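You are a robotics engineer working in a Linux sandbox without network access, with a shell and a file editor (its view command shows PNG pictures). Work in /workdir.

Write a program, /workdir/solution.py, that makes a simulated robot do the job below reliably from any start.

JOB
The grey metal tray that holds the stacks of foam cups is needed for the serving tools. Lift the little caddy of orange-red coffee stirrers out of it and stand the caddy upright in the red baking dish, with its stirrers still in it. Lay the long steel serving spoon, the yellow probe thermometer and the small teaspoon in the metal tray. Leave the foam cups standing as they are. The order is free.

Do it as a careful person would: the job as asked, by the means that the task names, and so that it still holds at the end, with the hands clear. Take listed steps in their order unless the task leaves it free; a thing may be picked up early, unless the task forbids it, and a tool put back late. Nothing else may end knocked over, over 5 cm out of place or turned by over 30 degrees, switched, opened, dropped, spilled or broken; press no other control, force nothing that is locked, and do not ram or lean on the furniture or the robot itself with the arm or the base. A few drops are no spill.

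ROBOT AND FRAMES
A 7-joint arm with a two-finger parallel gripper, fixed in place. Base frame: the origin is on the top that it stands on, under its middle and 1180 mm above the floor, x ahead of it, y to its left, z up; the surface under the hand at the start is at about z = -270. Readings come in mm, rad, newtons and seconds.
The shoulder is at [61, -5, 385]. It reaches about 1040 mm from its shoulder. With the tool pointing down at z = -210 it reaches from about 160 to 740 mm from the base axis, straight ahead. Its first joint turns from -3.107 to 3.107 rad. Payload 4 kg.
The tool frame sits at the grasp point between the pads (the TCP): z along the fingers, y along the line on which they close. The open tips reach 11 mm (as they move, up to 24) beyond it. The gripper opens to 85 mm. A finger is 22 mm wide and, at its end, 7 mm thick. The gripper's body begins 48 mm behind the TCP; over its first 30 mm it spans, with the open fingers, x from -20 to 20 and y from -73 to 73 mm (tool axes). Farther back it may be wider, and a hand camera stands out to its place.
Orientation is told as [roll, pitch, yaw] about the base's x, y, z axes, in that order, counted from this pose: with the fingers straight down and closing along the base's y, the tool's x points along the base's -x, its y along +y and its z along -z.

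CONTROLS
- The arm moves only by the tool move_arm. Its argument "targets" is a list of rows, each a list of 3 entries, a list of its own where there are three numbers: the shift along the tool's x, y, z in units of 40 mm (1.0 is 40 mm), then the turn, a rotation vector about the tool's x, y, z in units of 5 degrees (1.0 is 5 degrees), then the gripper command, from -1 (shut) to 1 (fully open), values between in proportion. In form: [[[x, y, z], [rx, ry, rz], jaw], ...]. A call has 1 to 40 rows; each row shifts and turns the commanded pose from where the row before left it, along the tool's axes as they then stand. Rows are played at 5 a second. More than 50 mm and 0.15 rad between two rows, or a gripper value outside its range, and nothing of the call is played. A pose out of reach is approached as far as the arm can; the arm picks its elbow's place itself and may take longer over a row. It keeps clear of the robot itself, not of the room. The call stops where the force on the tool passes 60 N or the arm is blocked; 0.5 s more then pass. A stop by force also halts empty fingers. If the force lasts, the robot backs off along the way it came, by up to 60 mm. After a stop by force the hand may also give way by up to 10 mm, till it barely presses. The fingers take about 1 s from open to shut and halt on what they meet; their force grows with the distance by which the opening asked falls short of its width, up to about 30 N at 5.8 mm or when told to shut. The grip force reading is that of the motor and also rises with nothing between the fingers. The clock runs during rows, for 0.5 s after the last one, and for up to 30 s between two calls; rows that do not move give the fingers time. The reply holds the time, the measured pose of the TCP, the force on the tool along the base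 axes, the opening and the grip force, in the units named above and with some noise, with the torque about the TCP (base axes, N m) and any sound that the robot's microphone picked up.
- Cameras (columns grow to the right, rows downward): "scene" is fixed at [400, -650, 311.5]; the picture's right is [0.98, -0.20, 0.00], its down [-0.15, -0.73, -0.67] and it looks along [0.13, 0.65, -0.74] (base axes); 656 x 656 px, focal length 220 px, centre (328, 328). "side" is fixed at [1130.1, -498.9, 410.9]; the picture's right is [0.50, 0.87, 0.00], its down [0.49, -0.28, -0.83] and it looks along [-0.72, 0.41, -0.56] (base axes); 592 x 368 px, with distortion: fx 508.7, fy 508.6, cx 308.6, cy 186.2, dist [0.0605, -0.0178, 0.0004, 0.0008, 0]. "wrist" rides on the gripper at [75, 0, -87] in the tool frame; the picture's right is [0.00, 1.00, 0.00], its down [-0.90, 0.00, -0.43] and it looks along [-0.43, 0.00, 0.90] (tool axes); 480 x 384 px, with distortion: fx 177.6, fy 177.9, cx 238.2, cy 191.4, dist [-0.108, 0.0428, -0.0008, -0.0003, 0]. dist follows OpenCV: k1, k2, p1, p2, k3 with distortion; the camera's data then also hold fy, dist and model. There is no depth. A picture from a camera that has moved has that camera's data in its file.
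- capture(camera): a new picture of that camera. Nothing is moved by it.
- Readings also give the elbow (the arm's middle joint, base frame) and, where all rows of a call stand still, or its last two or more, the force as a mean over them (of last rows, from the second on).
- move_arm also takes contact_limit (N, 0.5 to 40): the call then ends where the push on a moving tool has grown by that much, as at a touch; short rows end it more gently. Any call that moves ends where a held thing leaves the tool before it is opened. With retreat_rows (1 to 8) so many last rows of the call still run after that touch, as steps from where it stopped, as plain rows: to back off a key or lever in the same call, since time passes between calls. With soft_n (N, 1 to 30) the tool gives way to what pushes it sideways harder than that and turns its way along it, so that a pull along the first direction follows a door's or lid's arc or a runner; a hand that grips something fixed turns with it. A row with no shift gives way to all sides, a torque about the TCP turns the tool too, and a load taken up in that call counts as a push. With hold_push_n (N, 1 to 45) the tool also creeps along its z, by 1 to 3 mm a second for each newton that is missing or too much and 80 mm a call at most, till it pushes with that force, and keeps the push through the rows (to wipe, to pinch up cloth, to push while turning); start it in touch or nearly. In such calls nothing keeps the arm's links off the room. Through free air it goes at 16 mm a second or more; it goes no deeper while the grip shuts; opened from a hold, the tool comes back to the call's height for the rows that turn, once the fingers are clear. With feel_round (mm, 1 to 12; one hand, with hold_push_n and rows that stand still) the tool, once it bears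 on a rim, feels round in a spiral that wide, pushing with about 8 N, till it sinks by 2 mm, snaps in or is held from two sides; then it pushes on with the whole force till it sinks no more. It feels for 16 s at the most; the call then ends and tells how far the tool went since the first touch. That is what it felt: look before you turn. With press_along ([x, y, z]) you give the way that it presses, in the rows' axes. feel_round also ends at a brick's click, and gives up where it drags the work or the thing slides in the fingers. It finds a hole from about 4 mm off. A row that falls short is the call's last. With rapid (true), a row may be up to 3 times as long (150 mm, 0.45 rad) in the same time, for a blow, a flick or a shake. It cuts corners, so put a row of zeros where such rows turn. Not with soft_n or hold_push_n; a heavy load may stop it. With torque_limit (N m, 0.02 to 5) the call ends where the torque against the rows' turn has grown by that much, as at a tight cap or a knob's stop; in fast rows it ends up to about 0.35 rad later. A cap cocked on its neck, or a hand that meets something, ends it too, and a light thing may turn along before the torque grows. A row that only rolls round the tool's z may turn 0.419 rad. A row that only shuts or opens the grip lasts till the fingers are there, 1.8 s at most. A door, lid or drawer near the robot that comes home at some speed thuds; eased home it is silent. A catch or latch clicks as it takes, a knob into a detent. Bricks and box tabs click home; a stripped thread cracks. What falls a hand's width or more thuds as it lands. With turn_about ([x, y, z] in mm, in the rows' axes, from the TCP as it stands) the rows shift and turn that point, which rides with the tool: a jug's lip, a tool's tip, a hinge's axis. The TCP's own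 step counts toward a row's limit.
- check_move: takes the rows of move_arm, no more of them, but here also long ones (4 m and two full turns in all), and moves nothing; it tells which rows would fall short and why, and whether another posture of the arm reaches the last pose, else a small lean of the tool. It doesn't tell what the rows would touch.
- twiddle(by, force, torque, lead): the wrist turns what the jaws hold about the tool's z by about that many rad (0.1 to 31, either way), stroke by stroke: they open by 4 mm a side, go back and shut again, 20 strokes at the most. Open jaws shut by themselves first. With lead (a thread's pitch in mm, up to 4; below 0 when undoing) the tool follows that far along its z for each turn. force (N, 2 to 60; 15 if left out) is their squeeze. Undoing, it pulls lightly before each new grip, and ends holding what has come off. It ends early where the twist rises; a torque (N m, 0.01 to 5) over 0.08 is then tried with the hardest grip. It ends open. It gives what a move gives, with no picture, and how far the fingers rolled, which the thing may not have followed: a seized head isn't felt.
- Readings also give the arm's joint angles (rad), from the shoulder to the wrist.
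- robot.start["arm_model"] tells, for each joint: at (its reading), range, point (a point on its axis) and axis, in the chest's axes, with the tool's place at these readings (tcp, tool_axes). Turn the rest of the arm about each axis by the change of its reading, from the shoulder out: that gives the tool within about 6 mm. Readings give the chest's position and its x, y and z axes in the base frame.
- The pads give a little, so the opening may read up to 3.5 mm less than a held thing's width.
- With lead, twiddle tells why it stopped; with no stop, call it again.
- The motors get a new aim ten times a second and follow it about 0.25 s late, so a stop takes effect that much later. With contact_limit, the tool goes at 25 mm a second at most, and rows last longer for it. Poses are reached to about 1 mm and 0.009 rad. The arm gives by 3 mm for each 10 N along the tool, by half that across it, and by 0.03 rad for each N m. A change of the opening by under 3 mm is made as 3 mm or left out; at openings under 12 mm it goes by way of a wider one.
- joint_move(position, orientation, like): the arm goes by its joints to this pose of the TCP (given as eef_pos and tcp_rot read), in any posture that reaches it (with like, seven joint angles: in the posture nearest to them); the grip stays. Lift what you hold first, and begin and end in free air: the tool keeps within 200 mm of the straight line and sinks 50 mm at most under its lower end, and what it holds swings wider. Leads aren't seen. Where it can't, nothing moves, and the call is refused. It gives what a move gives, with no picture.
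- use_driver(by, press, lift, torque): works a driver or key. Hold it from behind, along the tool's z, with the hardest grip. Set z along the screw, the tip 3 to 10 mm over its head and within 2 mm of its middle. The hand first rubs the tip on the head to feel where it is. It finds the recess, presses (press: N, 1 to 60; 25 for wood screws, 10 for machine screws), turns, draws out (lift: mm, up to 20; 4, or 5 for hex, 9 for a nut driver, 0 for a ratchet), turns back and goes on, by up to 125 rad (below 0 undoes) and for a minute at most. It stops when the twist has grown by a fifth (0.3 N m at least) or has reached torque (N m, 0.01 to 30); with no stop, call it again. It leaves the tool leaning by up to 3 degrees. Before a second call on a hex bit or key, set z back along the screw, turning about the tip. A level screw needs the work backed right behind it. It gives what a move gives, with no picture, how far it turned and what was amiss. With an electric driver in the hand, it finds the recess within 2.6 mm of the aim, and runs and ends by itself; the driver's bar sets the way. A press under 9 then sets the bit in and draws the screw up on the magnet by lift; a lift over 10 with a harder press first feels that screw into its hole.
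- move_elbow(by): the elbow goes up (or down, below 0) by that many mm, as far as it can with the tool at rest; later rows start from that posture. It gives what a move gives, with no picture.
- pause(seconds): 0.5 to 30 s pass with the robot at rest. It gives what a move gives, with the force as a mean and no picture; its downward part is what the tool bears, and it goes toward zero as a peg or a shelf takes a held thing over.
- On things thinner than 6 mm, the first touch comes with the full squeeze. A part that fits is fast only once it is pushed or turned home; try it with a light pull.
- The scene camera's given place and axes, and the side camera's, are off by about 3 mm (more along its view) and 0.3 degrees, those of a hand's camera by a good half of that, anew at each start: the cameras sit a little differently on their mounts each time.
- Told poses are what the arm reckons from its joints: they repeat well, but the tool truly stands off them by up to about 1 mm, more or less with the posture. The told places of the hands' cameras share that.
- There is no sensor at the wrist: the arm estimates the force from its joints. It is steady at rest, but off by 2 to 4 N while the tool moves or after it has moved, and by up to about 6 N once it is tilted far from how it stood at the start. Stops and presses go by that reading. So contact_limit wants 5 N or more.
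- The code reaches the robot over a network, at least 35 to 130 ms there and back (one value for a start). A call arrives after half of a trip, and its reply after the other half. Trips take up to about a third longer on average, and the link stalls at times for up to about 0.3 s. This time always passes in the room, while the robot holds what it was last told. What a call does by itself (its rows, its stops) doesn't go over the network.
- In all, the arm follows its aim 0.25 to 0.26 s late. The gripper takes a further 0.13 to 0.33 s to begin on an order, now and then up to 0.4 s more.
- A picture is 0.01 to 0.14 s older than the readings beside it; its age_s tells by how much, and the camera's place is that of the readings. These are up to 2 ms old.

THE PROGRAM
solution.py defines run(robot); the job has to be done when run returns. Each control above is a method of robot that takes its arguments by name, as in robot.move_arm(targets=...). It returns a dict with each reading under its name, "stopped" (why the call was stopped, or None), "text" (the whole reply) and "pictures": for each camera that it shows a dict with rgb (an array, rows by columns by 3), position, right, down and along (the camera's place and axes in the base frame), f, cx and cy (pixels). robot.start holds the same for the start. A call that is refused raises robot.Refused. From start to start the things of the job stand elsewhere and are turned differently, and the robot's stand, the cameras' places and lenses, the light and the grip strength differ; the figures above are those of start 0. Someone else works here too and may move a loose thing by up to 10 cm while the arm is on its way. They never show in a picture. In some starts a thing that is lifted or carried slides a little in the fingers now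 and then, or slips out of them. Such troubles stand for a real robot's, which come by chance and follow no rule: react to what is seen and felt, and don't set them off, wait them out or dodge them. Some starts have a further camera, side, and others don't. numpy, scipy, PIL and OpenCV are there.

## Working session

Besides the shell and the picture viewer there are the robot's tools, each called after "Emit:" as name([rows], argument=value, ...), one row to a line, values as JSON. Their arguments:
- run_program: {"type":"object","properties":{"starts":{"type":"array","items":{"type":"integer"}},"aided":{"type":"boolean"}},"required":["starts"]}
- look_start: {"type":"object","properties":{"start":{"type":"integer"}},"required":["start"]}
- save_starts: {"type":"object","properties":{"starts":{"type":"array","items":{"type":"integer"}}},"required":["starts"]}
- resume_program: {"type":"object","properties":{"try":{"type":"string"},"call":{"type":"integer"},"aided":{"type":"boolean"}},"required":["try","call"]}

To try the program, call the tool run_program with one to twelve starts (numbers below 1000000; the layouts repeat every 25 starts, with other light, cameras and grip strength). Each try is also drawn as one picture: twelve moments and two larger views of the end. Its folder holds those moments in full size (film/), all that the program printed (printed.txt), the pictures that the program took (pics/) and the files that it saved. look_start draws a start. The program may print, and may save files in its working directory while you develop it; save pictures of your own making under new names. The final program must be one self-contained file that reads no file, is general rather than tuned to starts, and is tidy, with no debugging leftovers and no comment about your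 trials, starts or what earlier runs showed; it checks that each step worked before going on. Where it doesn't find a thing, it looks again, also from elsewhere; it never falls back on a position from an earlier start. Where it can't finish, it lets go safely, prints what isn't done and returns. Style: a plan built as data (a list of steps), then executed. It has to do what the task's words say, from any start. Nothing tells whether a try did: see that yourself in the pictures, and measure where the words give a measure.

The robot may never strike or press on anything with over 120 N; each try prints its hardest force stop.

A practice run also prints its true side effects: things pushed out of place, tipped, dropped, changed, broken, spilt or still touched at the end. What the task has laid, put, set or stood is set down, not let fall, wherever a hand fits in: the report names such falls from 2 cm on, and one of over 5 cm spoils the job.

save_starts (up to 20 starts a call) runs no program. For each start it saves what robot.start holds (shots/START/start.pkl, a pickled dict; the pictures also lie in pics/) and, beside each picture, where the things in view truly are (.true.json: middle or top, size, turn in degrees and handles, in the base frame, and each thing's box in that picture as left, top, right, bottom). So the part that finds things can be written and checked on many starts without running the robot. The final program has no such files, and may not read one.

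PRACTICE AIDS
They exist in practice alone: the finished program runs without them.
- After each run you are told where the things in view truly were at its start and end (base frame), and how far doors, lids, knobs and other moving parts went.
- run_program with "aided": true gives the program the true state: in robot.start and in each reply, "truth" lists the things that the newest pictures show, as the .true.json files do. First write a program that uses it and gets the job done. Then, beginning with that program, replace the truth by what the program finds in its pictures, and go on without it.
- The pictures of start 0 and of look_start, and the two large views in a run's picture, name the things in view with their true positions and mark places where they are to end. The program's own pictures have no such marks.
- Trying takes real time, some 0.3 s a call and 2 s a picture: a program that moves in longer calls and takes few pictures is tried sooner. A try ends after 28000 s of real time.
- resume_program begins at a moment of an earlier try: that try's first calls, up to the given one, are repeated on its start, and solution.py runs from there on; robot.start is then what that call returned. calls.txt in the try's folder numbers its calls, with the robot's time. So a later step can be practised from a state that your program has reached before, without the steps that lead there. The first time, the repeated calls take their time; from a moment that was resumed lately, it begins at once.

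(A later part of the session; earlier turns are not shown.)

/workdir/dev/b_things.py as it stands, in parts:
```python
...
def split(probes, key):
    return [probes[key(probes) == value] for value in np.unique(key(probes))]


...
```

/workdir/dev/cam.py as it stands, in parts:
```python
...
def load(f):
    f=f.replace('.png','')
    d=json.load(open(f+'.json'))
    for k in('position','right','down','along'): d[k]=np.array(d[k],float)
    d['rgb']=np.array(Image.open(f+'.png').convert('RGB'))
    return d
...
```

View /tmp/m.png

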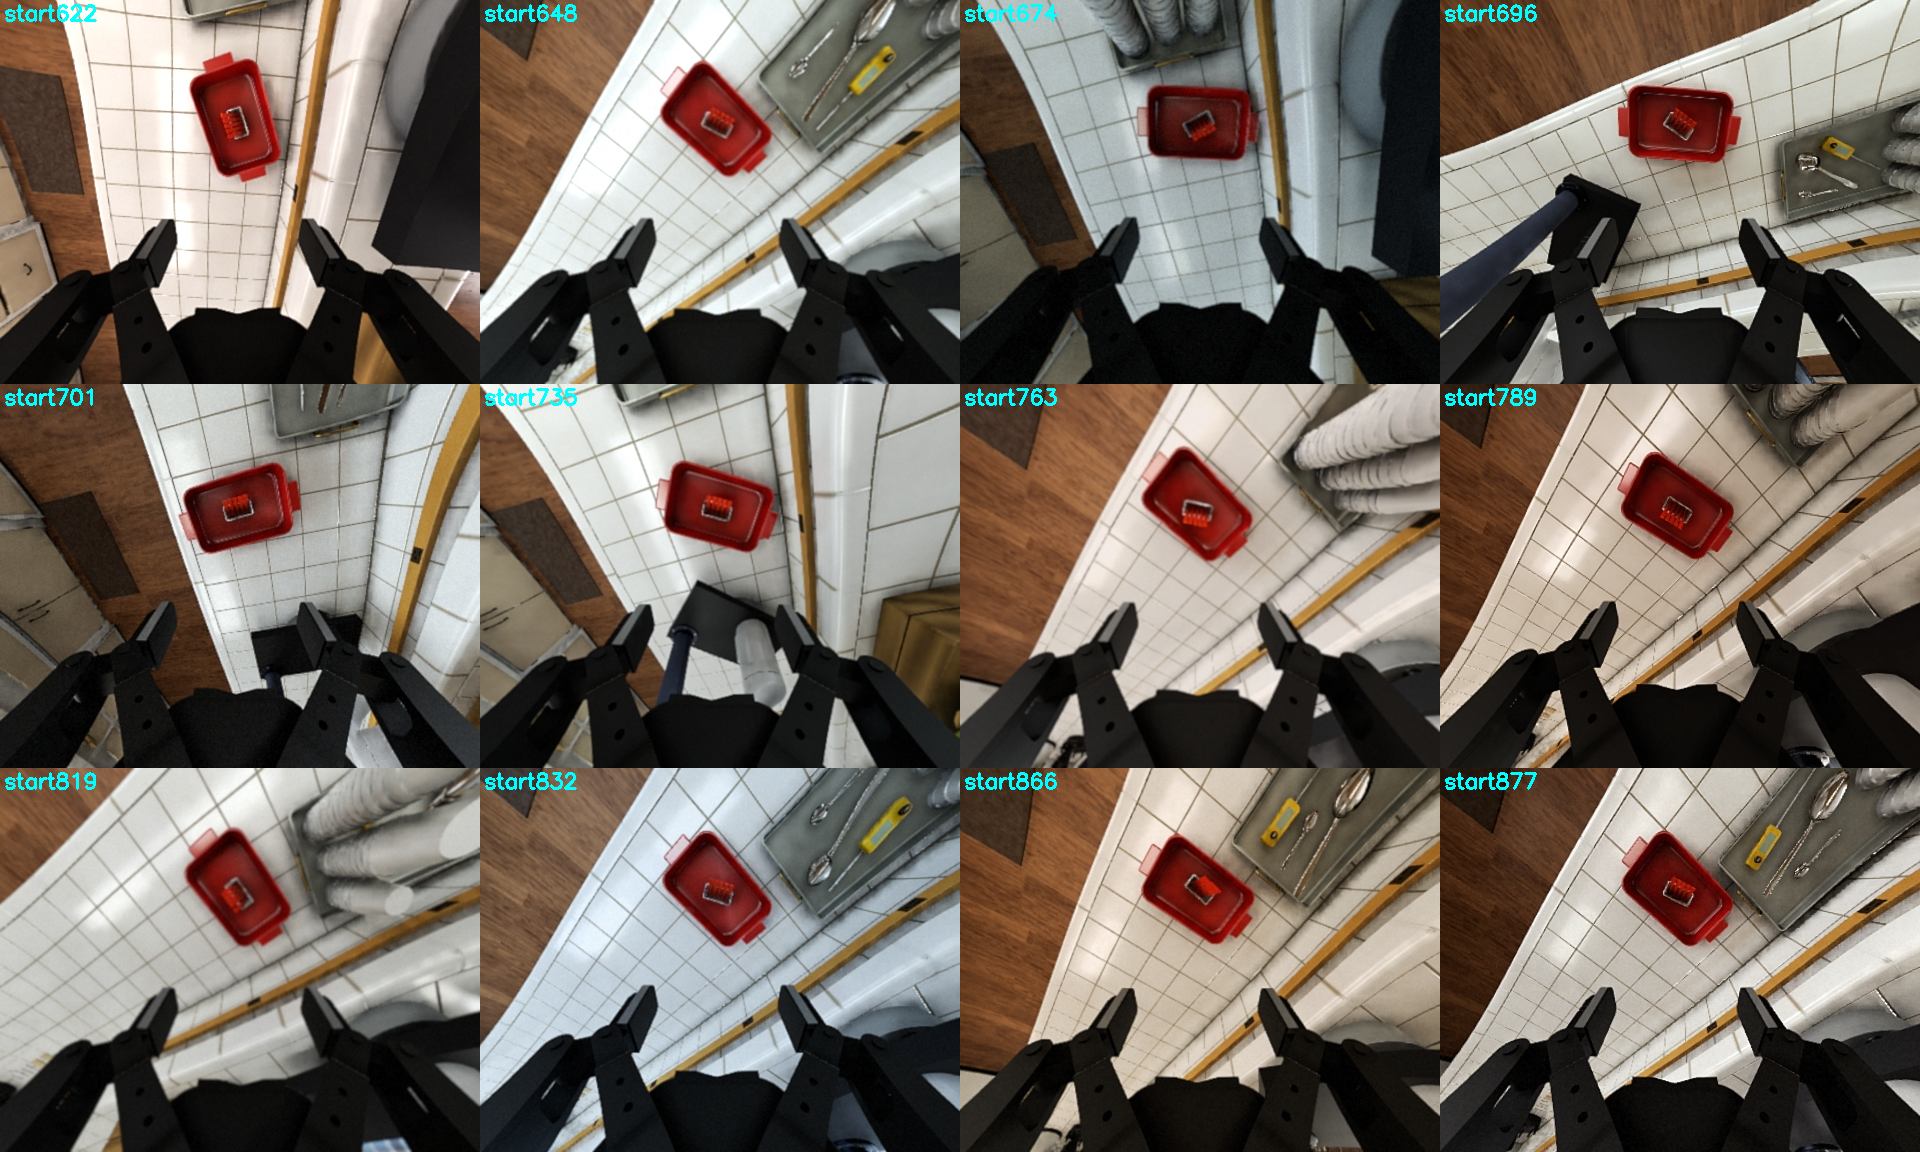

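```bash
cd /workdir && ls runs/023_start866 runs/023_start866/pics | head -120; cat runs/023_start866/printed.txt; cat dev/c_vision.py
```

```text
runs/023_start866:
calls.txt
film
film.png
pics
printed.txt
solution.py

runs/023_start866/pics:
000_scene.json
000_scene.png
000_side.json
000_side.png
000_wrist.json
000_wrist.png
001_scene.json
001_scene.png
003_wrist.json
003_wrist.png
007_wrist.json
007_wrist.png
010_wrist.json
010_wrist.png
015_wrist.json
015_wrist.png
025_wrist.json
025_wrist.png
029_wrist.json
029_wrist.png
032_wrist.json
032_wrist.png
036_wrist.json
036_wrist.png
039_wrist.json
039_wrist.png
043_wrist.json
043_wrist.png
048_wrist.json
048_wrist.png
059_wrist.json
059_wrist.png
067_wrist.json
067_wrist.png
079_wrist.json
079_wrist.png
080_scene.json
080_scene.png
087_wrist.json
087_wrist.png
088_wrist.json
088_wrist.png
089_scene.json
089_scene.png
092_wrist.json
092_wrist.png
097_wrist.json
097_wrist.png
112_wrist.json
112_wrist.png
113_scene.json
113_scene.png
123_wrist.json
123_wrist.png
124_wrist.json
124_wrist.png
125_scene.json
125_scene.png
130_wrist.json
130_wrist.png
137_wrist.json
137_wrist.png
150_wrist.json
150_wrist.png
151_scene.json
151_scene.png
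152_wrist.json
152_wrist.png
158_wrist.json
158_wrist.png
159_wrist.json
159_wrist.png
160_scene.json
160_scene.png
163_wrist.json
163_wrist.png
168_wrist.json
168_wrist.png
179_wrist.json
179_wrist.png
180_scene.json
180_scene.png
181_wrist.json
181_wrist.png
188_wrist.json
188_wrist.png
189_wrist.json
189_wrist.png
191_scene.json
191_scene.png
195_wrist.json
195_wrist.png
196_wrist.json
196_wrist.png
197_scene.json
197_scene.png
201_wrist.json
201_wrist.png
202_wrist.json
202_wrist.png
203_scene.json
203_scene.png
205_wrist.json
205_wrist.png
206_wrist.json
206_wrist.png
207_scene.json
207_scene.png
209_wrist.json
209_wrist.png
210_wrist.json
The job is done.
# ---------------------------------------------------------------- pictures

class View:
    """A picture, balanced to the white of the tiles, with its camera."""

    def __init__(self, picture, hiding=None):
        self.place = np.array(picture["position"], float)
        self.axes = np.array([picture[key] for key in ("right", "down", "along")], float)
        self.lens = np.array([[picture["f"], 0, picture["cx"]], [0, picture.get("fy", picture["f"]), picture["cy"]],
                              [0, 0, 1]], float)
        self.dist = np.array(picture.get("dist", np.zeros(5)), float)
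        rgb = np.asarray(picture["rgb"], np.float32)
        self.free = np.ones(rgb.shape[:2], np.float32) if hiding is None else self.not_hidden(rgb.shape, hiding)
        pixels = rgb[self.free > 0]
        whiteness = pixels.min(1)
        low, high = np.percentile(whiteness, [70, 92])
        self.rgb = rgb / np.maximum(np.median(pixels[(whiteness >= low) & (whiteness <= high)], 0), 1)

    def not_hidden(self, shape, balls):
        pixels = np.stack(np.meshgrid(np.arange(1., shape[1], 3), np.arange(1., shape[0], 3)), -1)
        flat = cv2.undistortPoints(pixels.reshape(-1, 1, 2), self.lens, self.dist).reshape(-1, 2)
        rays = np.column_stack([flat, np.ones(len(flat))])
        rays /= np.linalg.norm(rays, axis=1)[:, None]
        centres = (balls[:, :3] - self.place) @ self.axes.T
        tangent = (centres ** 2).sum(1) - (balls[:, 3] + 2) ** 2
        apart = tangent > 30 ** 2
        hidden = (rays @ centres[apart].T > np.sqrt(tangent[apart])).any(1).reshape(pixels.shape[:2])
        return 1 - cv2.resize(hidden.astype(np.float32), shape[1::-1], interpolation=cv2.INTER_NEAREST)

    def sample(self, points):
        """The colours seen at a 2-D array of points, and which of the points are in view."""
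        seen = ((points - self.place) @ self.axes.T).astype(np.float32)
        depth = np.maximum(seen[..., 2], 1e-3)
        x, y = np.clip(seen[..., 0] / depth, -3, 3), np.clip(seen[..., 1] / depth, -3, 3)
        r2 = x * x + y * y
        k1, k2, p1, p2, k3 = self.dist
        scale = 1 + r2 * (k1 + r2 * (k2 + r2 * k3))
        u = (x * scale + 2 * p1 * x * y + p2 * (r2 + 2 * x * x)) * self.lens[0, 0] + self.lens[0, 2]
        v = (y * scale + p1 * (r2 + 2 * y * y) + 2 * p2 * x * y) * self.lens[1, 1] + self.lens[1, 2]
        u, v = np.where((r2 < 4.6) & (depth > 1), u, -9).astype(np.float32), v.astype(np.float32)
        return (cv2.remap(self.rgb, u, v, cv2.INTER_LINEAR, borderMode=cv2.BORDER_REPLICATE),
                cv2.remap(self.free, u, v, cv2.INTER_LINEAR) > 0.99)


class Patch:
    """A level rectangle onto which pictures are laid, as if seen from straight above."""

    def __init__(self, place, half, cell, z):
        self.place, self.cell, self.z = np.array(place, float), cell, z
        self.middle = np.round(np.broadcast_to(half, 2) / cell).astype(int)
        spots = np.stack(np.meshgrid(*[np.arange(-n, n + 1) * cell for n in self.middle]), -1)
        self.points = np.dstack([turned(spots, place[2]) + place[:2], np.full(spots.shape[:2], z)])

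    def cells(self, points, eye=None):
        """Where points fall on the patch, seen from above or from an eye."""
        xy = points[..., :2]
        if eye is not None:
            xy = eye[:2] + (xy - eye[:2]) / np.maximum((eye[2] - points[..., 2:3]) / (eye[2] - self.z), 0.15)
        return (relative(self.place, xy) / self.cell + self.middle).astype(np.float32)

    def covered(self, blocks, level, eye=None):
        """The cells that the blocks cover or hide from the eye."""
        mask = np.zeros(self.points.shape[:2], np.uint8)
        for x, y, yaw, half_x, half_y, corner, bottom, top, _ in blocks:
            ring = np.vstack([rounded(half_x, half_y, corner, z) for z in (max(bottom, 0), top)])
            corners = self.cells(placed((x, y, yaw), ring, level), eye)
            cv2.fillConvexPoly(mask, cv2.convexHull(corners.astype(np.int32)), 1)
        return mask > 0


def shade(kind, rgb):
    """How well the colours on a patch fit a kind of surface, from 0 to 1."""
    red, green, blue = np.moveaxis(rgb, -1, 0)
    bright = rgb.max(-1) + 0.04
    if kind == "red":
        return ramp((red - green - np.abs(green - blue)) / bright, 0.2, 0.42)
    if kind == "orange":
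        return ramp(red - 1.2 * green, 0.05, 0.7)
    if kind == "yellow":
        return ramp((green - blue - np.abs(red - green)) / bright, 0.15, 0.38)
    if kind == "brown":
        warm = ramp((red - blue) / bright, 0.2, 0.38) * ramp((green - blue) / bright, 0.04, 0.1)
        return warm * (1 - shade("yellow", rgb))
    if kind == "grey":
        return ramp(-np.log(bright), -0.2, 1.3) * ramp(red - blue, 0.2, 0.12)
    return ramp(rgb.min(-1), 0.25, 0.95)


def busyness(rgb, seen, cell, counts=1.):
    """How much fine contrast a patch has, from 0 to 1; counts tells where that along x and along y counts."""
    smooth = cv2.GaussianBlur(np.log(rgb + 0.15), (0, 0), 1 / cell)
    slopes = np.dstack([np.abs(cv2.Scharr(smooth, -1, *order)).max(-1) for order in ((1, 0), (0, 1))]) / (32 * cell)
    slope = cv2.dilate(np.linalg.norm(slopes * counts, axis=-1), disc(1.6, cell))
    return ramp(slope - 1.3 * np.median(slope[seen]), 0, 0.08)


def tall(blocks):
    return blocks[blocks[:, 7] > 100]


def disc(radius, cell):
    return cv2.getStructuringElement(cv2.MORPH_ELLIPSE, (2 * max(round(radius / cell), 1) + 1,) * 2)


def agreed(parts):
    """One score from those of a thing's parts: it is high only where all of them are."""
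    return np.prod([np.maximum(part, 0) + 0.1 for part in parts], 0) ** (1 / len(parts)) - 0.1


def merged(layers):
    """The weighted mean of (values, weights) layers, and the sum of the weights."""
    weight = sum(weights for _, weights in layers)
    return sum(values * weights for values, weights in layers) / (weight + 1e-6), weight


def overlaid(views, patch, kind):
    samples = [view.sample(patch.points) for view in views]
    return [(shade(kind, rgb), seen.astype(np.float32)) for rgb, seen in samples]


class Scene:
    """What is known of the counter and the things on it."""

    def __init__(self):
        self.level = None       # height of the counter
        self.doubt = 9.         # how far that may be off
        self.counter = None     # its frame: at the foot of the wall, with x toward the front edge
        self.places = {}
        self.certain = set()    # the things that have been seen clearly at their places

    def obstacles(self, *without):
        stand = STAND + [0, 0, 0, 0, 0, 0, -self.level, -self.level, 0]
        things = [blocks_at(place, thing.blocks) for thing, place in self.places.items() if thing not in without]
        return np.vstack([blocks_at(self.counter, BAR), stand] + things)

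    def on_counter(self, xy, inset=0.):
        across = relative(self.counter, xy)[..., 0]
        return (across > inset) & (across < COUNTER_DEPTH - inset)

    def container_at(self, points):
        for container, place in self.places.items():
            if container.floor and (np.abs(relative(place, points[..., :2])) < np.add(container.floor[:2], 6)).all():
                return container
        return None

    def container_of(self, thing):
        return self.container_at(placed(self.places[thing], thing.balls))

    def contents(self, container):
        return [thing for thing in UTENSILS if thing in self.places and self.container_of(thing) is container]

    def foot(self, thing, place=None):
        """The height on which a thing stands, at its own place or another."""
        container = None if thing.floor else self.container_at(self.places[thing] if place is None else place)
        return self.level + (container.floor[2] if container else 0)

    def touched(self, rise):
        """Take note that the counter was felt so much higher than thought."""
        self.level, self.doubt = self.level + rise, 4.
        return rise

    def find_level(self, views, around):
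        """The counter's height: that at which the views agree on a red patch of the dish's size."""
        best = (0., None)
        for z in around[2] - np.arange(200., 950., 15.):
            patch = Patch((*around[:2], 0), 900, 12, z)
            mean, seen = merged(overlaid(views, patch, "red"))
            red = (mean * seen / (seen + 1)) ** 2
            blob = cv2.GaussianBlur(red, (0, 0), 4) - cv2.GaussianBlur(red, (0, 0), 8)
            if blob.max() > best[0]:
                best = (blob.max(), patch.points.reshape(-1, 3)[blob.argmax()])
        if best[1] is None:
            return False
        self.level = best[1][2] - 35
        self.places[DISH] = self.find(DISH, views, best[1][:2], 80)[0]
        return self.settle_level(views)

    def settle_level(self, views):
        self.places[DISH], score, rise = self.fit(DISH, views, self.places[DISH], with_height=True)
        self.level += rise
        return score > DISH.sure

    def find_counter(self, views):
        """The counter's frame, from its front edge over the brown floor and the strip on its wall."""
        centre = self.places[DISH][:2]
        top, strip = (Patch((*centre, 0), 800, 5, self.level + z) for z in (0, STRIP_HEIGHT))
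        spots = (top.points[..., :2] - centre).reshape(-1, 2)
        layers = overlaid(views, top, "brown")
        maps = ((np.max([values * seen for values, seen in layers], 0) + merged(layers)[0]) / 2,
                merged(overlaid(views, strip, "brown"))[0])
        depth = round(COUNTER_DEPTH / 2)

        def best_offset(yaw):
            bins = np.round(spots @ unit(yaw) / 2).astype(int) + 600
            floor, wood = (np.r_[0, np.cumsum(np.bincount(bins, values.ravel(), 1200))] for values in maps)
            wall = np.arange(600 - depth, 600)

            def band(sums, start, end):
                return (sums[wall + end] - sums[wall + start]) / (end - start)

            score = (band(floor, depth, depth + 8) - band(floor, depth - 8, depth) + band(floor, depth, depth + 40)
                     - band(floor, 20, depth) - band(floor, -40, 0)
                     + band(wood, 4, 14) - (band(wood, -21, -6) + band(wood, 24, 39)) / 2)
            return score.max(), yaw, (wall[score.argmax()] - 600.5) * 2

        _, yaw, _ = max(best_offset(yaw) for yaw in np.radians(np.arange(0, 360, 2)))
        _, yaw, offset = max(best_offset(yaw + turn) for turn in np.radians(np.arange(-2, 2.1, 0.2)))
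        self.counter = np.r_[unit(yaw) * (offset + centre @ unit(yaw)), wrap(yaw)]

    @property
    def middle(self):
        """The middle of the counter's depth, abreast of the dish."""
        return compose(self.counter, (COUNTER_DEPTH / 2, relative(self.counter, self.places[DISH][:2])[1], 0))

    def find_joints(self, views):
        """Set the counter's frame exactly, on a crossing of the joints between its tiles."""
        patch = Patch(self.middle, (COUNTER_DEPTH / 2 - 25, 600), 2, self.level)
        busy, weight = merged([(busyness(rgb, weight > 0, patch.cell), weight)
                               for _, rgb, weight in self.samples(views, patch, self.obstacles())])

        def crossing(frame):
            bins = np.round(relative(frame, patch.points[..., :2])).astype(int).reshape(-1, 2).T % TILE
            combs = [np.divide(*[gaussian_filter1d(np.bincount(row, values.ravel(), TILE), 2, mode="wrap")
                                 for values in (busy * weight, weight + 1e-6)]) for row in bins]
            shift = (np.argmax(combs, 1) + TILE / 2) % TILE - TILE / 2
            return np.max(combs, 1).sum(), tuple(compose(frame, (*shift, 0)))

        pivot = self.middle
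        frames = [compose(pivot + (0, 0, turn), (-COUNTER_DEPTH / 2, 0, 0)) for turn in np.linspace(-0.02, 0.02, 21)]
        self.counter = np.array(max(map(crossing, frames))[1])

    def search(self, thing, views, empty=()):
        """Look for a thing all over the counter, but not at the empty places; the score of what is found."""
        place, score = self.find(thing, views, self.middle[:2], (COUNTER_DEPTH / 2, 900), empty)
        if score > thing.faint:
            self.places[thing] = place
        if score > thing.sure:
            self.certain.add(thing)
        return score

    def search_loose(self, views, empty):
        """Look anew for the loose things that are not certain, so that a wrong guess at one cannot hide another."""
        lost = [thing for thing in LOOSE_THINGS if thing not in self.certain]
        self.places = {thing: place for thing, place in self.places.items() if thing not in lost}
        for thing in lost:
            self.search(thing, views, empty.get(thing, ()))

    def update(self, thing, views):
        """Look for a thing near its last place; the score of what is found."""
        last = self.places[thing]
        place, score = self.find(thing, views, last[:2], 130)
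        if thing in STEEL_SPOONS:
            del self.places[thing]
            if self.rivals_seen(thing, views, place, score):
                place, score = self.find(thing, views, last[:2], 130)
        self.places[thing] = place if score > 0.6 * thing.sure else last
        return score

    def rivals_seen(self, spoon, views, place, score):
        """Take note of other utensils that show more clearly than a spoon at its place; whether any are new there."""
        news = False
        for rival in UTENSILS:
            if rival is not spoon:
                other, its_score = self.find(rival, views, place[:2], 110)
                known = rival in self.places and rival.apart(other, self.places[rival]) < 10
                if its_score / rival.sure > max(score / spoon.sure, 1) and not known:
                    self.places[rival], news = other, True
                    self.certain.add(rival)
        return news

    def moves_seen(self, things, views):
        """Take note of those of the things that clearly lie elsewhere now; whether there are any."""
        news = False
        for thing in things:
            old = self.places[thing]
            place, score = self.find(thing, views, old[:2], 130)
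            if score > max(thing.sure, 1.5 * self.fit(thing, views, old, tethered=True)[1]):
                self.places[thing], news = place, True
        return news

    def still_there(self, thing, views):
        """Whether the views show a thing where it was. A container counts as there unless they show it elsewhere."""
        place, score, _ = self.fit(thing, views, self.places[thing], tethered=True)
        if not thing.floor:
            return score > 0.6 * thing.sure and thing.apart(place, self.places[thing]) < 12
        other, better = self.find(thing, views, place[:2], 110)
        return better < max(thing.sure, 1.5 * score) or np.hypot(*(other - self.places[thing])[:2]) < 20

    def samples(self, views, patch, hiding):
        """For each view that shows the patch: the view, its colours, and the weight of each cell."""
        for view in views:
            rgb, seen = view.sample(patch.points)
            if self.counter is not None:
                seen &= self.on_counter(patch.points[..., :2], -30) & ~patch.covered(hiding, self.level, view.place)
            seen = cv2.erode(seen.astype(np.uint8), disc(5, patch.cell)) > 0
            if seen.any():
                way = view.place - patch.points
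                yield view, rgb, (seen * 300 ** 2 * way[..., 2] / np.linalg.norm(way, axis=-1) ** 3).astype(np.float32)

    def unlined(self, patch, eye):
        """Where contrast across and along the counter is not that of its joints, its edge or the floor."""
        ground = eye[:2] + (patch.points[..., :2] - eye[:2]) * (eye[2] - self.level) / (eye[2] - patch.z)
        ground = relative(self.counter, ground)
        width = 8 + np.linalg.norm(patch.points - eye, axis=-1, keepdims=True) / 180
        free = np.abs((ground + TILE / 2) % TILE - TILE / 2) > width
        floors = [blocks_at(place, block(0, 0, *np.add(thing.floor[:2], 12), 3))[0]
                  for thing, place in self.places.items() if thing.floor]
        free |= patch.covered(floors, self.level, eye)[..., None]
        return free & (ground[..., :1] < COUNTER_DEPTH - np.array([14, 3]))

    def layers(self, thing, views, patch, place=None):
        """For each view of the patch: the view, the thing's shades, and the weight of each cell."""
        hiding = None if self.counter is None else self.obstacles(thing)
        if thing.floor and hiding is not None:
            hiding = tall(hiding if place is None else np.vstack([hiding, blocks_at(place, thing.blocks)]))
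        return [(view, {kind: busyness(rgb, weight > 0, patch.cell, self.unlined(patch, view.place))
                        if kind == "busy" else shade(kind, rgb) for kind in dict(thing.marks)}, weight)
                for view, rgb, weight in self.samples(views, patch, hiding)]

    def guesses(self, thing, views, around, half):
        """The likeliest places for a thing within a rectangle."""
        cell = thing.blur / 1.6
        height = np.mean([probes[:, 2].mean() for _, probes in thing.marks])
        patch = Patch((*around, 0 if self.counter is None else self.counter[2]), np.add(half, thing.radius), cell,
                      self.level + height)
        layers = self.layers(thing, views, patch)
        if not layers:
            return []
        maps = {kind: merged([(shades[kind], weight) for _, shades, weight in layers])[0].astype(np.float32)
                for kind in dict(thing.marks)}
        if thing.floor:
            unseen = sum(weight for _, _, weight in layers) == 0
            nearest = tuple(distance_transform_edt(unseen, return_distances=False, return_indices=True))
            maps = {kind: values[nearest] for kind, values in maps.items()}
        size = int(thing.radius / cell) + 6
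        peaks = []
        yaws = np.arange(0, np.pi if thing.floor else 2 * np.pi, np.clip(thing.blur / thing.radius, 0.065, 0.13))
        if thing is TRAY and TRAY in self.places:
            yaws = self.places[TRAY][2] - patch.place[2] + np.linspace(-0.65, 0.65, 21)
        for yaw in yaws:
            parts = []
            for kind, probes in thing.marks:
                stencil = np.zeros((2 * size + 1, 2 * size + 1), np.float32)
                for points, sign in zip(probe_pairs(probes, 1.3 * thing.blur), (1, -1)):
                    column, row = np.round(turned(points[:, :2], yaw) / cell + size).astype(int).T
                    np.add.at(stencil, (row, column), sign / len(points))
                parts.append(cv2.filter2D(maps[kind], -1, cv2.GaussianBlur(stencil, (0, 0), 0.7),
                                          borderType=cv2.BORDER_REPLICATE))
            match = agreed(parts)
            for _ in range(2):
                _, score, _, (column, row) = cv2.minMaxLoc(match)
                peaks.append((score, np.r_[patch.points[row, column, :2], patch.place[2] + yaw]))
                cv2.circle(match, (column, row), size, 0, -1)
        guesses = []
        for _, place in sorted(peaks, key=lambda peak: -peak[0]):
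            new = all(np.hypot(*(place - other)[:2]) > 4 * thing.blur or abs(wrap(place[2] - other[2])) > 0.4
                      for other in guesses)
            if new and len(guesses) < 7 and self.possible(thing, place):
                guesses.append(place)
        return guesses

    def possible(self, thing, place):
        """Whether a thing at that place would rest on the counter, clear of the wall and in front of the robot."""
        if self.counter is None:
            return True
        border = np.vstack([placed(place, probes[:, :3]) for _, probes in thing.marks])
        middle = border[:, :2].mean(0)
        return (self.on_counter(middle) and 200 < np.hypot(*middle) < 1400 and abs(np.arctan2(*middle[::-1])) < 2.1
                and relative(self.counter, border[:, :2])[:, 0].min() > -20)

    def cups_seen(self, views, place):
        """How much busier the floor of a tray at that place is where its cups would hide it than elsewhere."""
        patch = Patch(place, np.subtract(TRAY.floor[:2], 10), 2, self.level + 10)
        cups, floor = [(0, 0)], [(0, 0)]
        for view, rgb, weight in self.samples(views, patch, tall(self.obstacles(TRAY))):
            busy = busyness(rgb, weight > 0, patch.cell)
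            hidden = patch.covered(blocks_at(place, tall(TRAY.blocks)), self.level, view.place)
            near = cv2.dilate(hidden.astype(np.uint8), disc(12, patch.cell)) > 0
            for sums, part in ((cups, weight * hidden), (floor, weight * ~near)):
                sums.append(((busy * part).sum() / (part.sum() + 1e-6), part.sum()))
        return merged(cups)[0] - merged(floor)[0]

    def wooden(self, thing, views, place):
        """Whether the bowl of a spoon at that place is brown all over."""
        middle, _, _, _, half_width = thing.blocks[-1, :5]
        patch = Patch(compose(place, (middle, 0, 0)), half_width / 2, 2, self.level + 10)
        return merged([(0, 0)] + [(shade("brown", rgb).mean(), weight.mean())
                                  for _, rgb, weight in self.samples(views, patch, [])])[0] > 0.8

    def find(self, thing, views, around, half, empty=()):
        """The best place for a thing within a rectangle, and its score."""
        guesses = self.guesses(thing, views, around, half)
        if thing is TRAY and TRAY not in self.places:
            fits = [self.fit(thing, views, place + (0, 0, turn)) for place in guesses for turn in (0, np.pi)]
            fits = [(place, score + 0.5 * self.cups_seen(views, place)) for place, score, _ in fits]
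        else:
            fits = [self.fit(thing, views, place)[:2] for place in guesses]
        if thing in STEEL_SPOONS:
            fits = [(place, score) for place, score in fits if not self.wooden(thing, views, place)]
        fits = [(place, score) for place, score in fits if all(thing.apart(place, other) > 25 for other in empty)]
        return max(fits, key=lambda found: found[1], default=(np.r_[around, 0], 0.))

    def fit(self, thing, views, place, with_height=False, tethered=False):
        """Settle a thing's outline into the views: its place, its score, and how much higher it stands.

        A tethered outline loses score by moving away from the given place.
        """
        yaw = 0 if self.counter is None else self.counter[2]
        foot = self.foot(thing, place)
        patch = Patch((*place[:2], yaw), thing.radius + 60, thing.blur / 5, foot + 10)
        layers = self.layers(thing, views, patch, place)
        state, score = np.r_[place, foot], 0.
        moves = combos(*[(-1, 0, 1)] * 3, (-1, 0, 1) if with_height else (0,)) * [1, 1, 1 / thing.radius, 1]
        for reach, step in thing.blur * np.array([(1.5, 1), (1.1, 0.5), (0.8, 0.25), (0.8, 0.1)]):
            for _ in range(6):
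                tries = state + moves * step
                scores = self.scores(thing, layers, patch, tries, reach)
                scores -= 0.008 * tethered * thing.apart(tries[:, :3], place)
                if scores.max() <= scores[len(moves) // 2]:
                    break
                state = tries[scores.argmax()]
            score = scores.max()
        return np.r_[state[:2], wrap(state[2])], float(score), state[3] - foot

    def scores(self, thing, layers, patch, states, reach):
        """For states (x, y, yaw, foot): the contrast across the borders of the thing's parts."""
        parts = []
        for kind, probes in thing.marks:
            pairs = [placed(states[:, :3], points, states[:, 3:]) for points in probe_pairs(probes, reach)]
            outward = np.tile(turned(probes[:, 3:5], states[0, 2]), (2, 1))
            sights = [(0, np.zeros(pairs[0].shape[:2]))]
            for view, shades, weights in layers:
                inner, outer = (patch.cells(points, view.place) for points in pairs)
                way = view.place - pairs[0][0]
                facing = np.sign((way[:, :2] * outward).sum(1) - 0.2 * way[:, 2])
                weight = np.minimum(*[cv2.remap(weights, at, None, cv2.INTER_NEAREST) for at in (inner, outer)])
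                contrast = np.subtract(*[cv2.remap(shades[kind], at, None, cv2.INTER_LINEAR) for at in (inner, outer)])
                sights.append((contrast, weight * (facing * np.tile(probes[:, 6], 2) >= 0)))
            contrast, weight = merged(sights)
            shown = np.minimum(weight * (thing.blur / 2) ** 2, 1)
            parts.append((contrast * shown).mean(1) / (shown.mean(1) + 0.25))
        return agreed(parts)


def probe_pairs(probes, reach):
    """Points just inside and just outside an outline, at half of the reach and at all of it."""
    outward = np.column_stack([probes[:, 3:5], np.zeros(len(probes))])
    inner = [probes[:, :3] - outward * depth for depth in (np.minimum(reach / 2, probes[:, 5:6]), probes[:, 5:6])]
    outer = [probes[:, :3] + outward * reach * part for part in (0.5, 1)]
    return np.vstack(inner), np.vstack(outer)
```

```bash
cd /workdir && sed -n 95,135p runs/023_start866/calls.txt | cut -c1-260; cat dev/pivot2.py; cat dev/harness.py; cat dev/mk.sh
```

```text
95 163.2 s capture
96 165.2 s move_arm
97 167.4 s move_arm
98 168.6 s move_arm
99 170.4 s move_arm
100 171.7 s move_arm
101 173.1 s move_arm
102 175.8 s joint_move
103 177.9 s joint_move
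104 177.9 s capture
105 180.2 s capture
106 180.3 s capture
107 182.4 s joint_move
108 183.8 s joint_move
109 185.3 s joint_move
110 187.4 s joint_move
111 187.4 s capture
112 190.6 s move_arm
113 193.2 s joint_move
114 195.4 s joint_move
115 197.8 s joint_move
116 200.3 s joint_move
117 200.3 s capture
118 202.1 s move_arm
119 205.9 s move_arm
120 207.0 s move_arm
121 208.8 s move_arm
122 210.7 s move_arm
123 212.6 s joint_move
124 215.0 s joint_move
125 217.3 s joint_move
126 219.7 s joint_move
127 221.9 s joint_move
128 221.9 s capture
129 222.0 s capture
130 222.5 s capture
131 226.7 s move_arm
132 228.2 s move_arm
133 229.6 s move_arm
134 230.9 s move_arm
135 232.9 s joint_move


def run(robot):
    job = Job(robot); arm, sc = job.arm, job.scene
    def truth(name):
        t = robot.capture(camera="wrist").get("truth")
        for x in (t.get("things", []) if isinstance(t, dict) else t or []):
            if x["name"] == name: return x
    sc.level = -270.
    grip = SERVING_SPOON.grips[0]
    out = []
    for at in __ATS__:
        x = truth("serving spoon")
        place = np.r_[x["centre"][:2], np.radians(x["yaw"])]
        flip = np.pi * (abs(wrap(arm.pose[3] - place[2])) > 1.6)
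        inner = tips_at(np.array([[at, 0, grip.tips, flip, 0, 0.]]), grip.opening, grip.width)[0]
        pose = hand_at(place, sc.level, inner)
        arm.set_opening(grip.opening)
        arm.follow(pose + 40 * UP, 15)
        touch = pose - (pose[2] - sc.level - tip_drop(pose, grip.opening)) * UP
        arm.feel_down(touch - 20 * UP, touch[2] + 3)
        pose[2] += arm.pose[2] - touch[2]
        arm.move(pose, 4); arm.set_opening(0); w = arm.opening
        arm.move(pose + 40 * UP, 8); arm.move(pose + 60 * UP, 20); y = truth("serving spoon"); w2 = arm.opening
        arm.feel_down(pose - 16 * UP, pose[2] + 5)
        out.append("%g:r%d w%.1f/%.1f/%.1f t%d s%d" % (at, x["tilt"], w, w2, arm.opening, y["tilt"], np.diff(y["foot_top_z"])[0]))
        arm.set_opening(25); job.rise(45)
    print(" | ".join(out))


# ======================= DEV HARNESS =======================
import pickle, time, traceback
CRUTCH = __CRUTCH__
_N = {'stirrer caddy': CADDY, 'galvanised cup tray': TRAY, 'dish': DISH, 'serving spoon': SERVING_SPOON,
      'probe thermometer': THERMOMETER, 'teaspoon': TEASPOON}
_T, _TZ, _REC, _EV, _ST = {}, {}, [], [], {'n': 0, 't': 0}
def _truth(r):
    t = r.get('truth')
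    if isinstance(t, dict): t = t.get('things', [])
    for x in t or []:
        if x['name'] in _N:
            c = x.get('centre', x.get('top'))
            _T[_N[x['name']]] = np.array([c[0], c[1], np.radians(x['yaw'])]); _TZ[_N[x['name']]] = (c[2], x.get('tilt', 0))
def _err(th, p):
    if th not in _T: return None
    t = _T[th]; m = np.pi if th is DISH else 2 * np.pi
    return np.r_[relative(t, p[:2]), np.degrees((p[2] - t[2] + m / 2) % m - m / 2)]
def _f(v, n=0): return 'None' if v is None else '(' + ' '.join('%.*f' % (n, x) for x in v) + ')'
def _p(p): return _f(p[:3]) + _f(p[3:], 2)
def _log(*a): _LOG.append('[%d %.0fs] ' % (_ST['n'], _ST['t']) + ' '.join(map(str, a)))
_LOG = []
_print = print
def print(*a): _log('PRINT', *a); _print('[%d]' % _ST['n'], *a)
class _R:
    def __init__(s, r): s.r = r; s.start = r.start; s.Refused = r.Refused; _truth(r.start)
    def _do(s, tag, o):
        _ST['n'] += 1; _ST['t'] = o['t']; _truth(o)
        a = _J[0].arm; old = a.reading; a.reading = o
        _log(tag, _p(a.pose), 'w', o['opening'], 'F', _f(o['contact_force']), 'q', _f(o['joint angles'], 1), o['stopped'] or '', '|' + o['text'][o['text'].find('sound'):][:80] if 'sound' in o['text'] else '')
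        a.reading = old
        return o
    def move_arm(s, **k): return s._do('move %d %s' % (len(k['targets']), k.get('contact_limit', '')), s.r.move_arm(**k))
    def joint_move(s, **k):
        q = np.array(_J[0].arm.reading['joint angles'])
        try: o = s.r.joint_move(**k)
        except s.Refused as e: _log('REFUSED', _f(k['position']), _f(k['like'], 1), str(e)[:150]); raise
        d = np.abs(np.array(o['joint angles']) - q).max(); off = np.abs(np.array(o['joint angles']) - k['like']).max()
        return s._do('hop %.2f%s%s' % (d, ' BIG' if d > 1 else '', ' OFF' if off > .3 else ''), o)
    def capture(s, **k):
        o = s.r.capture(**k); _ST['n'] += 1; _truth(o); return o
_J = []
_look = Arm.look
def look(self, camera, balls):
    v = _look(self, camera, balls); v.n = _ST['n']; h = _J[0].hold
    _REC.append(dict(n=v.n, cam=camera, pose=self.pose, opening=self.opening, truth={t.name: p for t, p in _T.items()}, tz={t.name: p for t, p in _TZ.items()},
                     balls=balls, hold=h and (h.thing.name, h.inner)))
    return v
Arm.look = look
def _snap(sc): return dict(level=sc.level, counter=sc.counter, places={t.name: p for t, p in sc.places.items()})
_find, _fit = Scene.find, Scene.fit
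def _wrap(name):
    f = getattr(Scene, name)
    def g(self, thing, views, *more):
        _EV.append(dict(op='confirm' if name == 'still_there' else name, thing=thing.name, views=[v.n for v in views], **_snap(self)))
        before = self.places.get(thing); t0 = time.process_time(); _ST['best'] = None
        r = f(self, thing, views, *more)
        best = _ST['best'] if name == 'still_there' or thing not in self.places else (self.places[thing], r); e = None if best is None else _err(thing, best[0])
        bad = ''
        if thing in _T:
            if name == 'still_there':
                d = _err(thing, before); really = np.hypot(*d[:2]) + abs(np.radians(d[2])) * thing.radius / 2
                if (not r and really < 8) or (r and really > 20): bad = 'BAD'
                if really > 20: bad += ' MOVED'
            elif e is None or r < (2 * thing.faint if name == 'search' else thing.sure) or np.hypot(*e[:2]) > (25 if name == 'search' else 8) or abs(e[2]) > 10: bad = 'BAD'
        _log(name, thing.name, len(views), 'r %.2f' % r, 'score %.2f' % (best[1] if best else -1), 'err', _f(e, 1), 'tz', _TZ.get(thing), '%.1fs' % (time.process_time() - t0), bad)
        if 'BAD' in bad: _ST['bad'] = _ST.get('bad', 0) + 1
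        return r
    setattr(Scene, name, g)
for _n in ('search', 'update', 'still_there'): _wrap(_n)
def fit(self, *a, **k):
    r = _fit(self, *a, **k)
    if _ST.get('best') is None or r[1] > _ST['best'][1]: _ST['best'] = r
    return r
Scene.fit = fit
def _trace(cls, name, info):
    f = getattr(cls, name)
    def g(self, *a, **k):
        _ST['best'] = None
        r = f(self, *a, **k); _log(name, info(self, r, *a)); return r
    setattr(cls, name, g)
_trace(Scene, 'settle_level', lambda s, r, v: '%s level %.1f score %.2f err %s' % (r, s.level, _ST['best'][1], _f(_err(DISH, s.places[DISH]), 1)))
_trace(Scene, 'find_counter', lambda s, r, v: 'offset %.0f yaw %.1f' % (s.counter[:2] @ unit(s.counter[2]), np.degrees(s.counter[2])))
_trace(Scene, 'find_joints', lambda s, r, v: 'offset %.0f yaw %.1f' % (s.counter[:2] @ unit(s.counter[2]), np.degrees(s.counter[2])))
_trace(Scene, 'touched', lambda s, r, v: '%.1f level %.1f' % (r, s.level))
_trace(Job, 'pick_up', lambda s, r, h: '%s %s' % (h.thing.name, _p(h.inner)))
_init = Job.__init__
def init(self, robot): _J[:] = [self]; _init(self, robot)
Job.__init__ = init
_run = run
def run(robot):
    t0 = time.process_time()
    try: _run(_R(robot))
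    except Exception: _print(traceback.format_exc()[-900:])
    _print('bad', _ST.get('bad', 0), 'calls', _ST['n'], 'sim %.0f' % _ST['t'], 'cpu %.0f' % (time.process_time() - t0))
    open('log.txt', 'w').write('\n'.join(_LOG) + '\n'); pickle.dump((_REC, _EV), open('rec.pkl', 'wb'))
#!/bin/sh
# mk.sh True|False : solution.py = program + dev harness (crutch on/off)
cd /workdir/dev; sh build.sh; (cat sol.py; sed "s/__CRUTCH__/$1/" harness.py) > ../solution.py; python3 -c "import ast;ast.parse(open('../solution.py').read())"
```

```bash
cd /workdir && rm -f /tmp/m.png && python3 -c "
import cv2,numpy as np
d='runs/023_start866/pics/'
ims=[cv2.imread(d+f) for f in ('112_wrist.png','123_wrist.png','124_wrist.png','130_wrist.png')]
cv2.imwrite('/tmp/m.png',np.vstack([np.hstack(ims[:2]),np.hstack(ims[2:])]))
"
```

```text
(no output)
```

View /tmp/m.png

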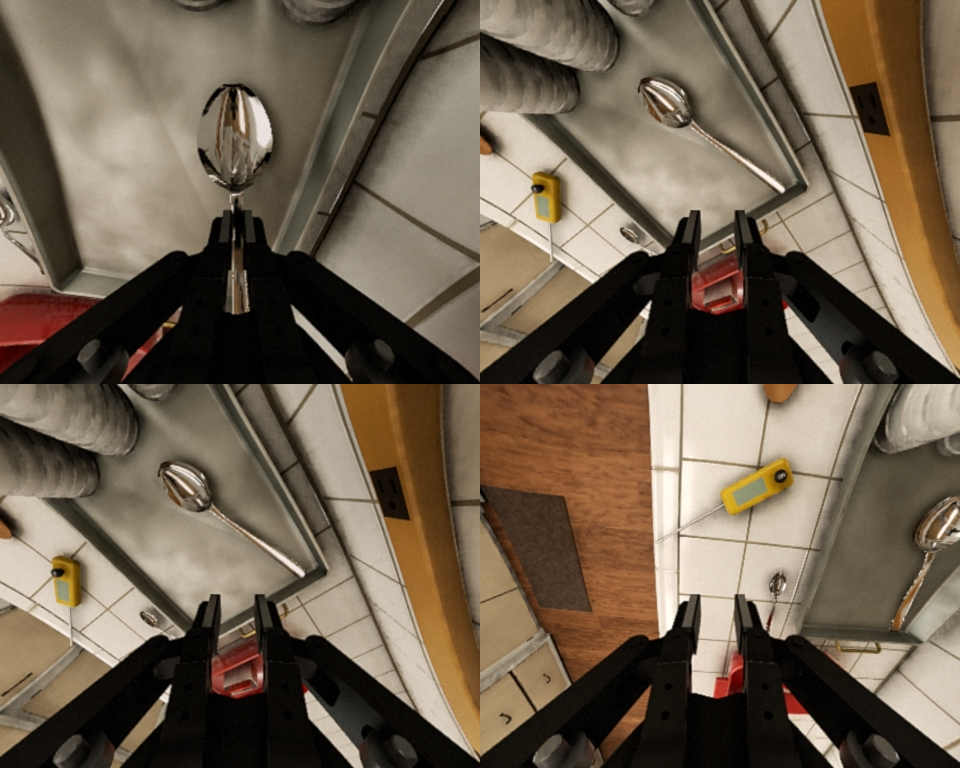

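```bash
cd /workdir && sed -n 72,112p runs/023_start866/calls.txt | tr '\n' ';'; ls runs/024_start866 runs/025_start866; for r in 024 025 026 027; do echo == $r; cat runs/${r}_start866/printed.txt | cut -c1-300; done
```

```text
72 129.4 s capture;73 129.8 s capture;74 129.9 s capture;75 131.7 s joint_move;76 133.1 s joint_move;77 133.1 s capture;78 136.6 s move_arm;79 139.3 s joint_move;80 141.5 s joint_move;81 141.6 s capture;82 143.6 s move_arm;83 147.1 s move_arm;84 148.0 s move_arm;85 149.9 s move_arm;86 151.9 s move_arm;87 154.7 s joint_move;88 156.1 s joint_move;89 157.5 s joint_move;90 159.0 s joint_move;91 160.6 s joint_move;92 162.0 s joint_move;93 163.0 s joint_move;94 163.1 s capture;95 163.2 s capture;96 165.2 s move_arm;97 167.4 s move_arm;98 168.6 s move_arm;99 170.4 s move_arm;100 171.7 s move_arm;101 173.1 s move_arm;102 175.8 s joint_move;103 177.9 s joint_move;104 177.9 s capture;105 180.2 s capture;106 180.3 s capture;107 182.4 s joint_move;108 183.8 s joint_move;109 185.3 s joint_move;110 187.4 s joint_move;111 187.4 s capture;112 190.6 s move_arm;runs/024_start866:
calls.txt
film
film.png
pics
printed.txt
solution.py

runs/025_start866:
calls.txt
film
film.png
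pics
printed.txt
solution.py
== 024
163.0 [452.9, -89.2, -188.5] [-0.002, -0.002, 2.567] [-1.0, -1.8, -0.2] 8.0 None
{'name': 'stirrer caddy', 'centre': [378.0, 262.0, -242.0], 'size': [70.0, 36.0, 45.0], 'yaw': 39.0, 'tilt': 0, 'foot_top_z': [-265.0, -220.0]}
{'name': 'serving spoon', 'centre': [424.0, -72.0, -211.0], 'size': [268.0, 57.0, 21.0], 'yaw': -31.0, 'tilt': 22, 'foot_top_z': [-272.0, -150.0], 'handles': [[394.0, -54.0, -197.0]]}
== 025
154.7 [265.0, 450.8, -145.1] [0.002, -0.002, -1.899] [1.0, -2.0, -3.6] 9.2 None
{'name': 'stirrer caddy', 'centre': [366.0, 269.0, -242.0], 'size': [70.0, 36.0, 45.0], 'yaw': 61.0, 'tilt': 0, 'foot_top_z': [-265.0, -220.0]}
{'name': 'serving spoon', 'centre': [259.0, 432.0, -167.0], 'size': [268.0, 57.0, 21.0], 'yaw': 71.0, 'tilt': 19, 'foot_top_z': [-221.0, -113.0], 'handles': [[247.0, 398.0, -155.0]]}
== 026
156.1 [301.9, 343.1, -144.9] [0.003, -0.005, -2.26] [-0.1, -0.2, -3.2] 9.2 None
{'name': 'stirrer caddy', 'centre': [366.0, 269.0, -242.0], 'size': [70.0, 36.0, 45.0], 'yaw': 61.0, 'tilt': 0, 'foot_top_z': [-265.0, -220.0]}
{'name': 'serving spoon', 'centre': [289.0, 327.0, -167.0], 'size': [268.0, 57.0, 21.0], 'yaw': 50.0, 'tilt': 19, 'foot_top_z': [-221.0, -112.0], 'handles': [[267.0, 300.0, -155.0]]}
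== 027
158.2 [339.8, 235.8, -144.7] [0.003, 0.002, -2.625] [0.3, -0.2, -2.5] 9.2 None
{'name': 'stirrer caddy', 'centre': [366.0, 269.0, -242.0], 'size': [70.0, 36.0, 45.0], 'yaw': 60.0, 'tilt': 0, 'foot_top_z': [-265.0, -220.0]}
{'name': 'serving spoon', 'centre': [320.0, 224.0, -167.0], 'size': [268.0, 57.0, 21.0], 'yaw': 30.0, 'tilt': 19, 'foot_top_z': [-222.0, -111.0], 'handles': [[289.0, 206.0, -155.0]]}
```

```bash
cd /workdir && cat runs/023_start866/pics/112_wrist.json; cat dev/slips.py; cat > dev/held.py <<'E'
import cv2,glob,sys,os,json,numpy as np
k=int(sys.argv[1]); t=[]
for run in sys.argv[2:]:
  for d in sorted(glob.glob('/workdir/runs/%s_*'%run)):
    fs=sorted(glob.glob(d+'/pics/*.png'),key=lambda f:int(os.path.basename(f).split('_')[0]))
    got=[]
    for a,b in zip(fs,fs[1:]):
        if 'wrist' in a and 'scene' in b and not os.path.basename(a).startswith('000'):
            j=json.load(open(a[:-3]+'json')); got.append((j['position'][2],a))
    low=min(z for z,_ in got)
    got=[a for z,a in got if z<low+70]
    if len(got)>k:
        im=cv2.imread(got[k])[:320,140:340].copy(); cv2.putText(im,d.split('start')[-1]+' %d'%len(got),(4,20),0,.6,(255,255,0),2); t.append(im)
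while len(t)%9: t.append(t[0]*0)
cv2.imwrite('/tmp/m.png',np.vstack([np.hstack(t[i:i+9]) for i in range(0,len(t),9)]))
E
rm -f /tmp/m.png; python3 dev/held.py 1 016 022 023
```

```text
{"position": [516.3, -130.2, -100.1], "right": [-0.5424, -0.8401, -0.0019], "down": [-0.7582, 0.4885, 0.4319], "along": [-0.3619, 0.2357, -0.902], "f": 177.6, "cx": 238.2, "cy": 191.4, "fy": 177.9, "dist": [-0.108, 0.0428, -0.0008, -0.0003, 0], "model": "radial", "age_s": 0.129}from ev import *
import re,sys
for f in sorted(glob.glob('../runs/01[1-9]*/log.txt')+glob.glob('../runs/02*/log.txt')):
    L=open(f).read().split('\n');R=None;src=None
    for i,l in enumerate(L):
        m=re.match(r'\[(\d+) (\d+)s\] (hop|move) [^(]*\(([^)]*)\)\(([^)]*)\) w ([\d.]+)',l)
        if m:
            n,t,pose,w=int(m[1]),int(m[2]),np.array(m[4].split(),float),float(m[6])
            if ' move 3 ' in l: src=(t,pose)
        if 'PRINT' in l and ('left the tool' in l or 'do not hold' in l) and 'STAGED' not in l:
            R=R or Run(f.split('/')[2]);th=l.split('PRINT ')[1].split(':')[0];rec=[r for k,r in R.rec.items() if k>n][0];T=rec['truth']
            if th not in T: continue
            rel=S.relative(T['metal tray'],T[th][:2])
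            print(R.name,n,th,'dt',t-src[0],'dist %.0f dz %.0f'%(np.hypot(*(pose-src[1])[:2]),pose[2]-src[1][2]),'w',w,'outside by %.0f'%(np.abs(rel)-(135,210)).max(),rec['tz'][th])
```

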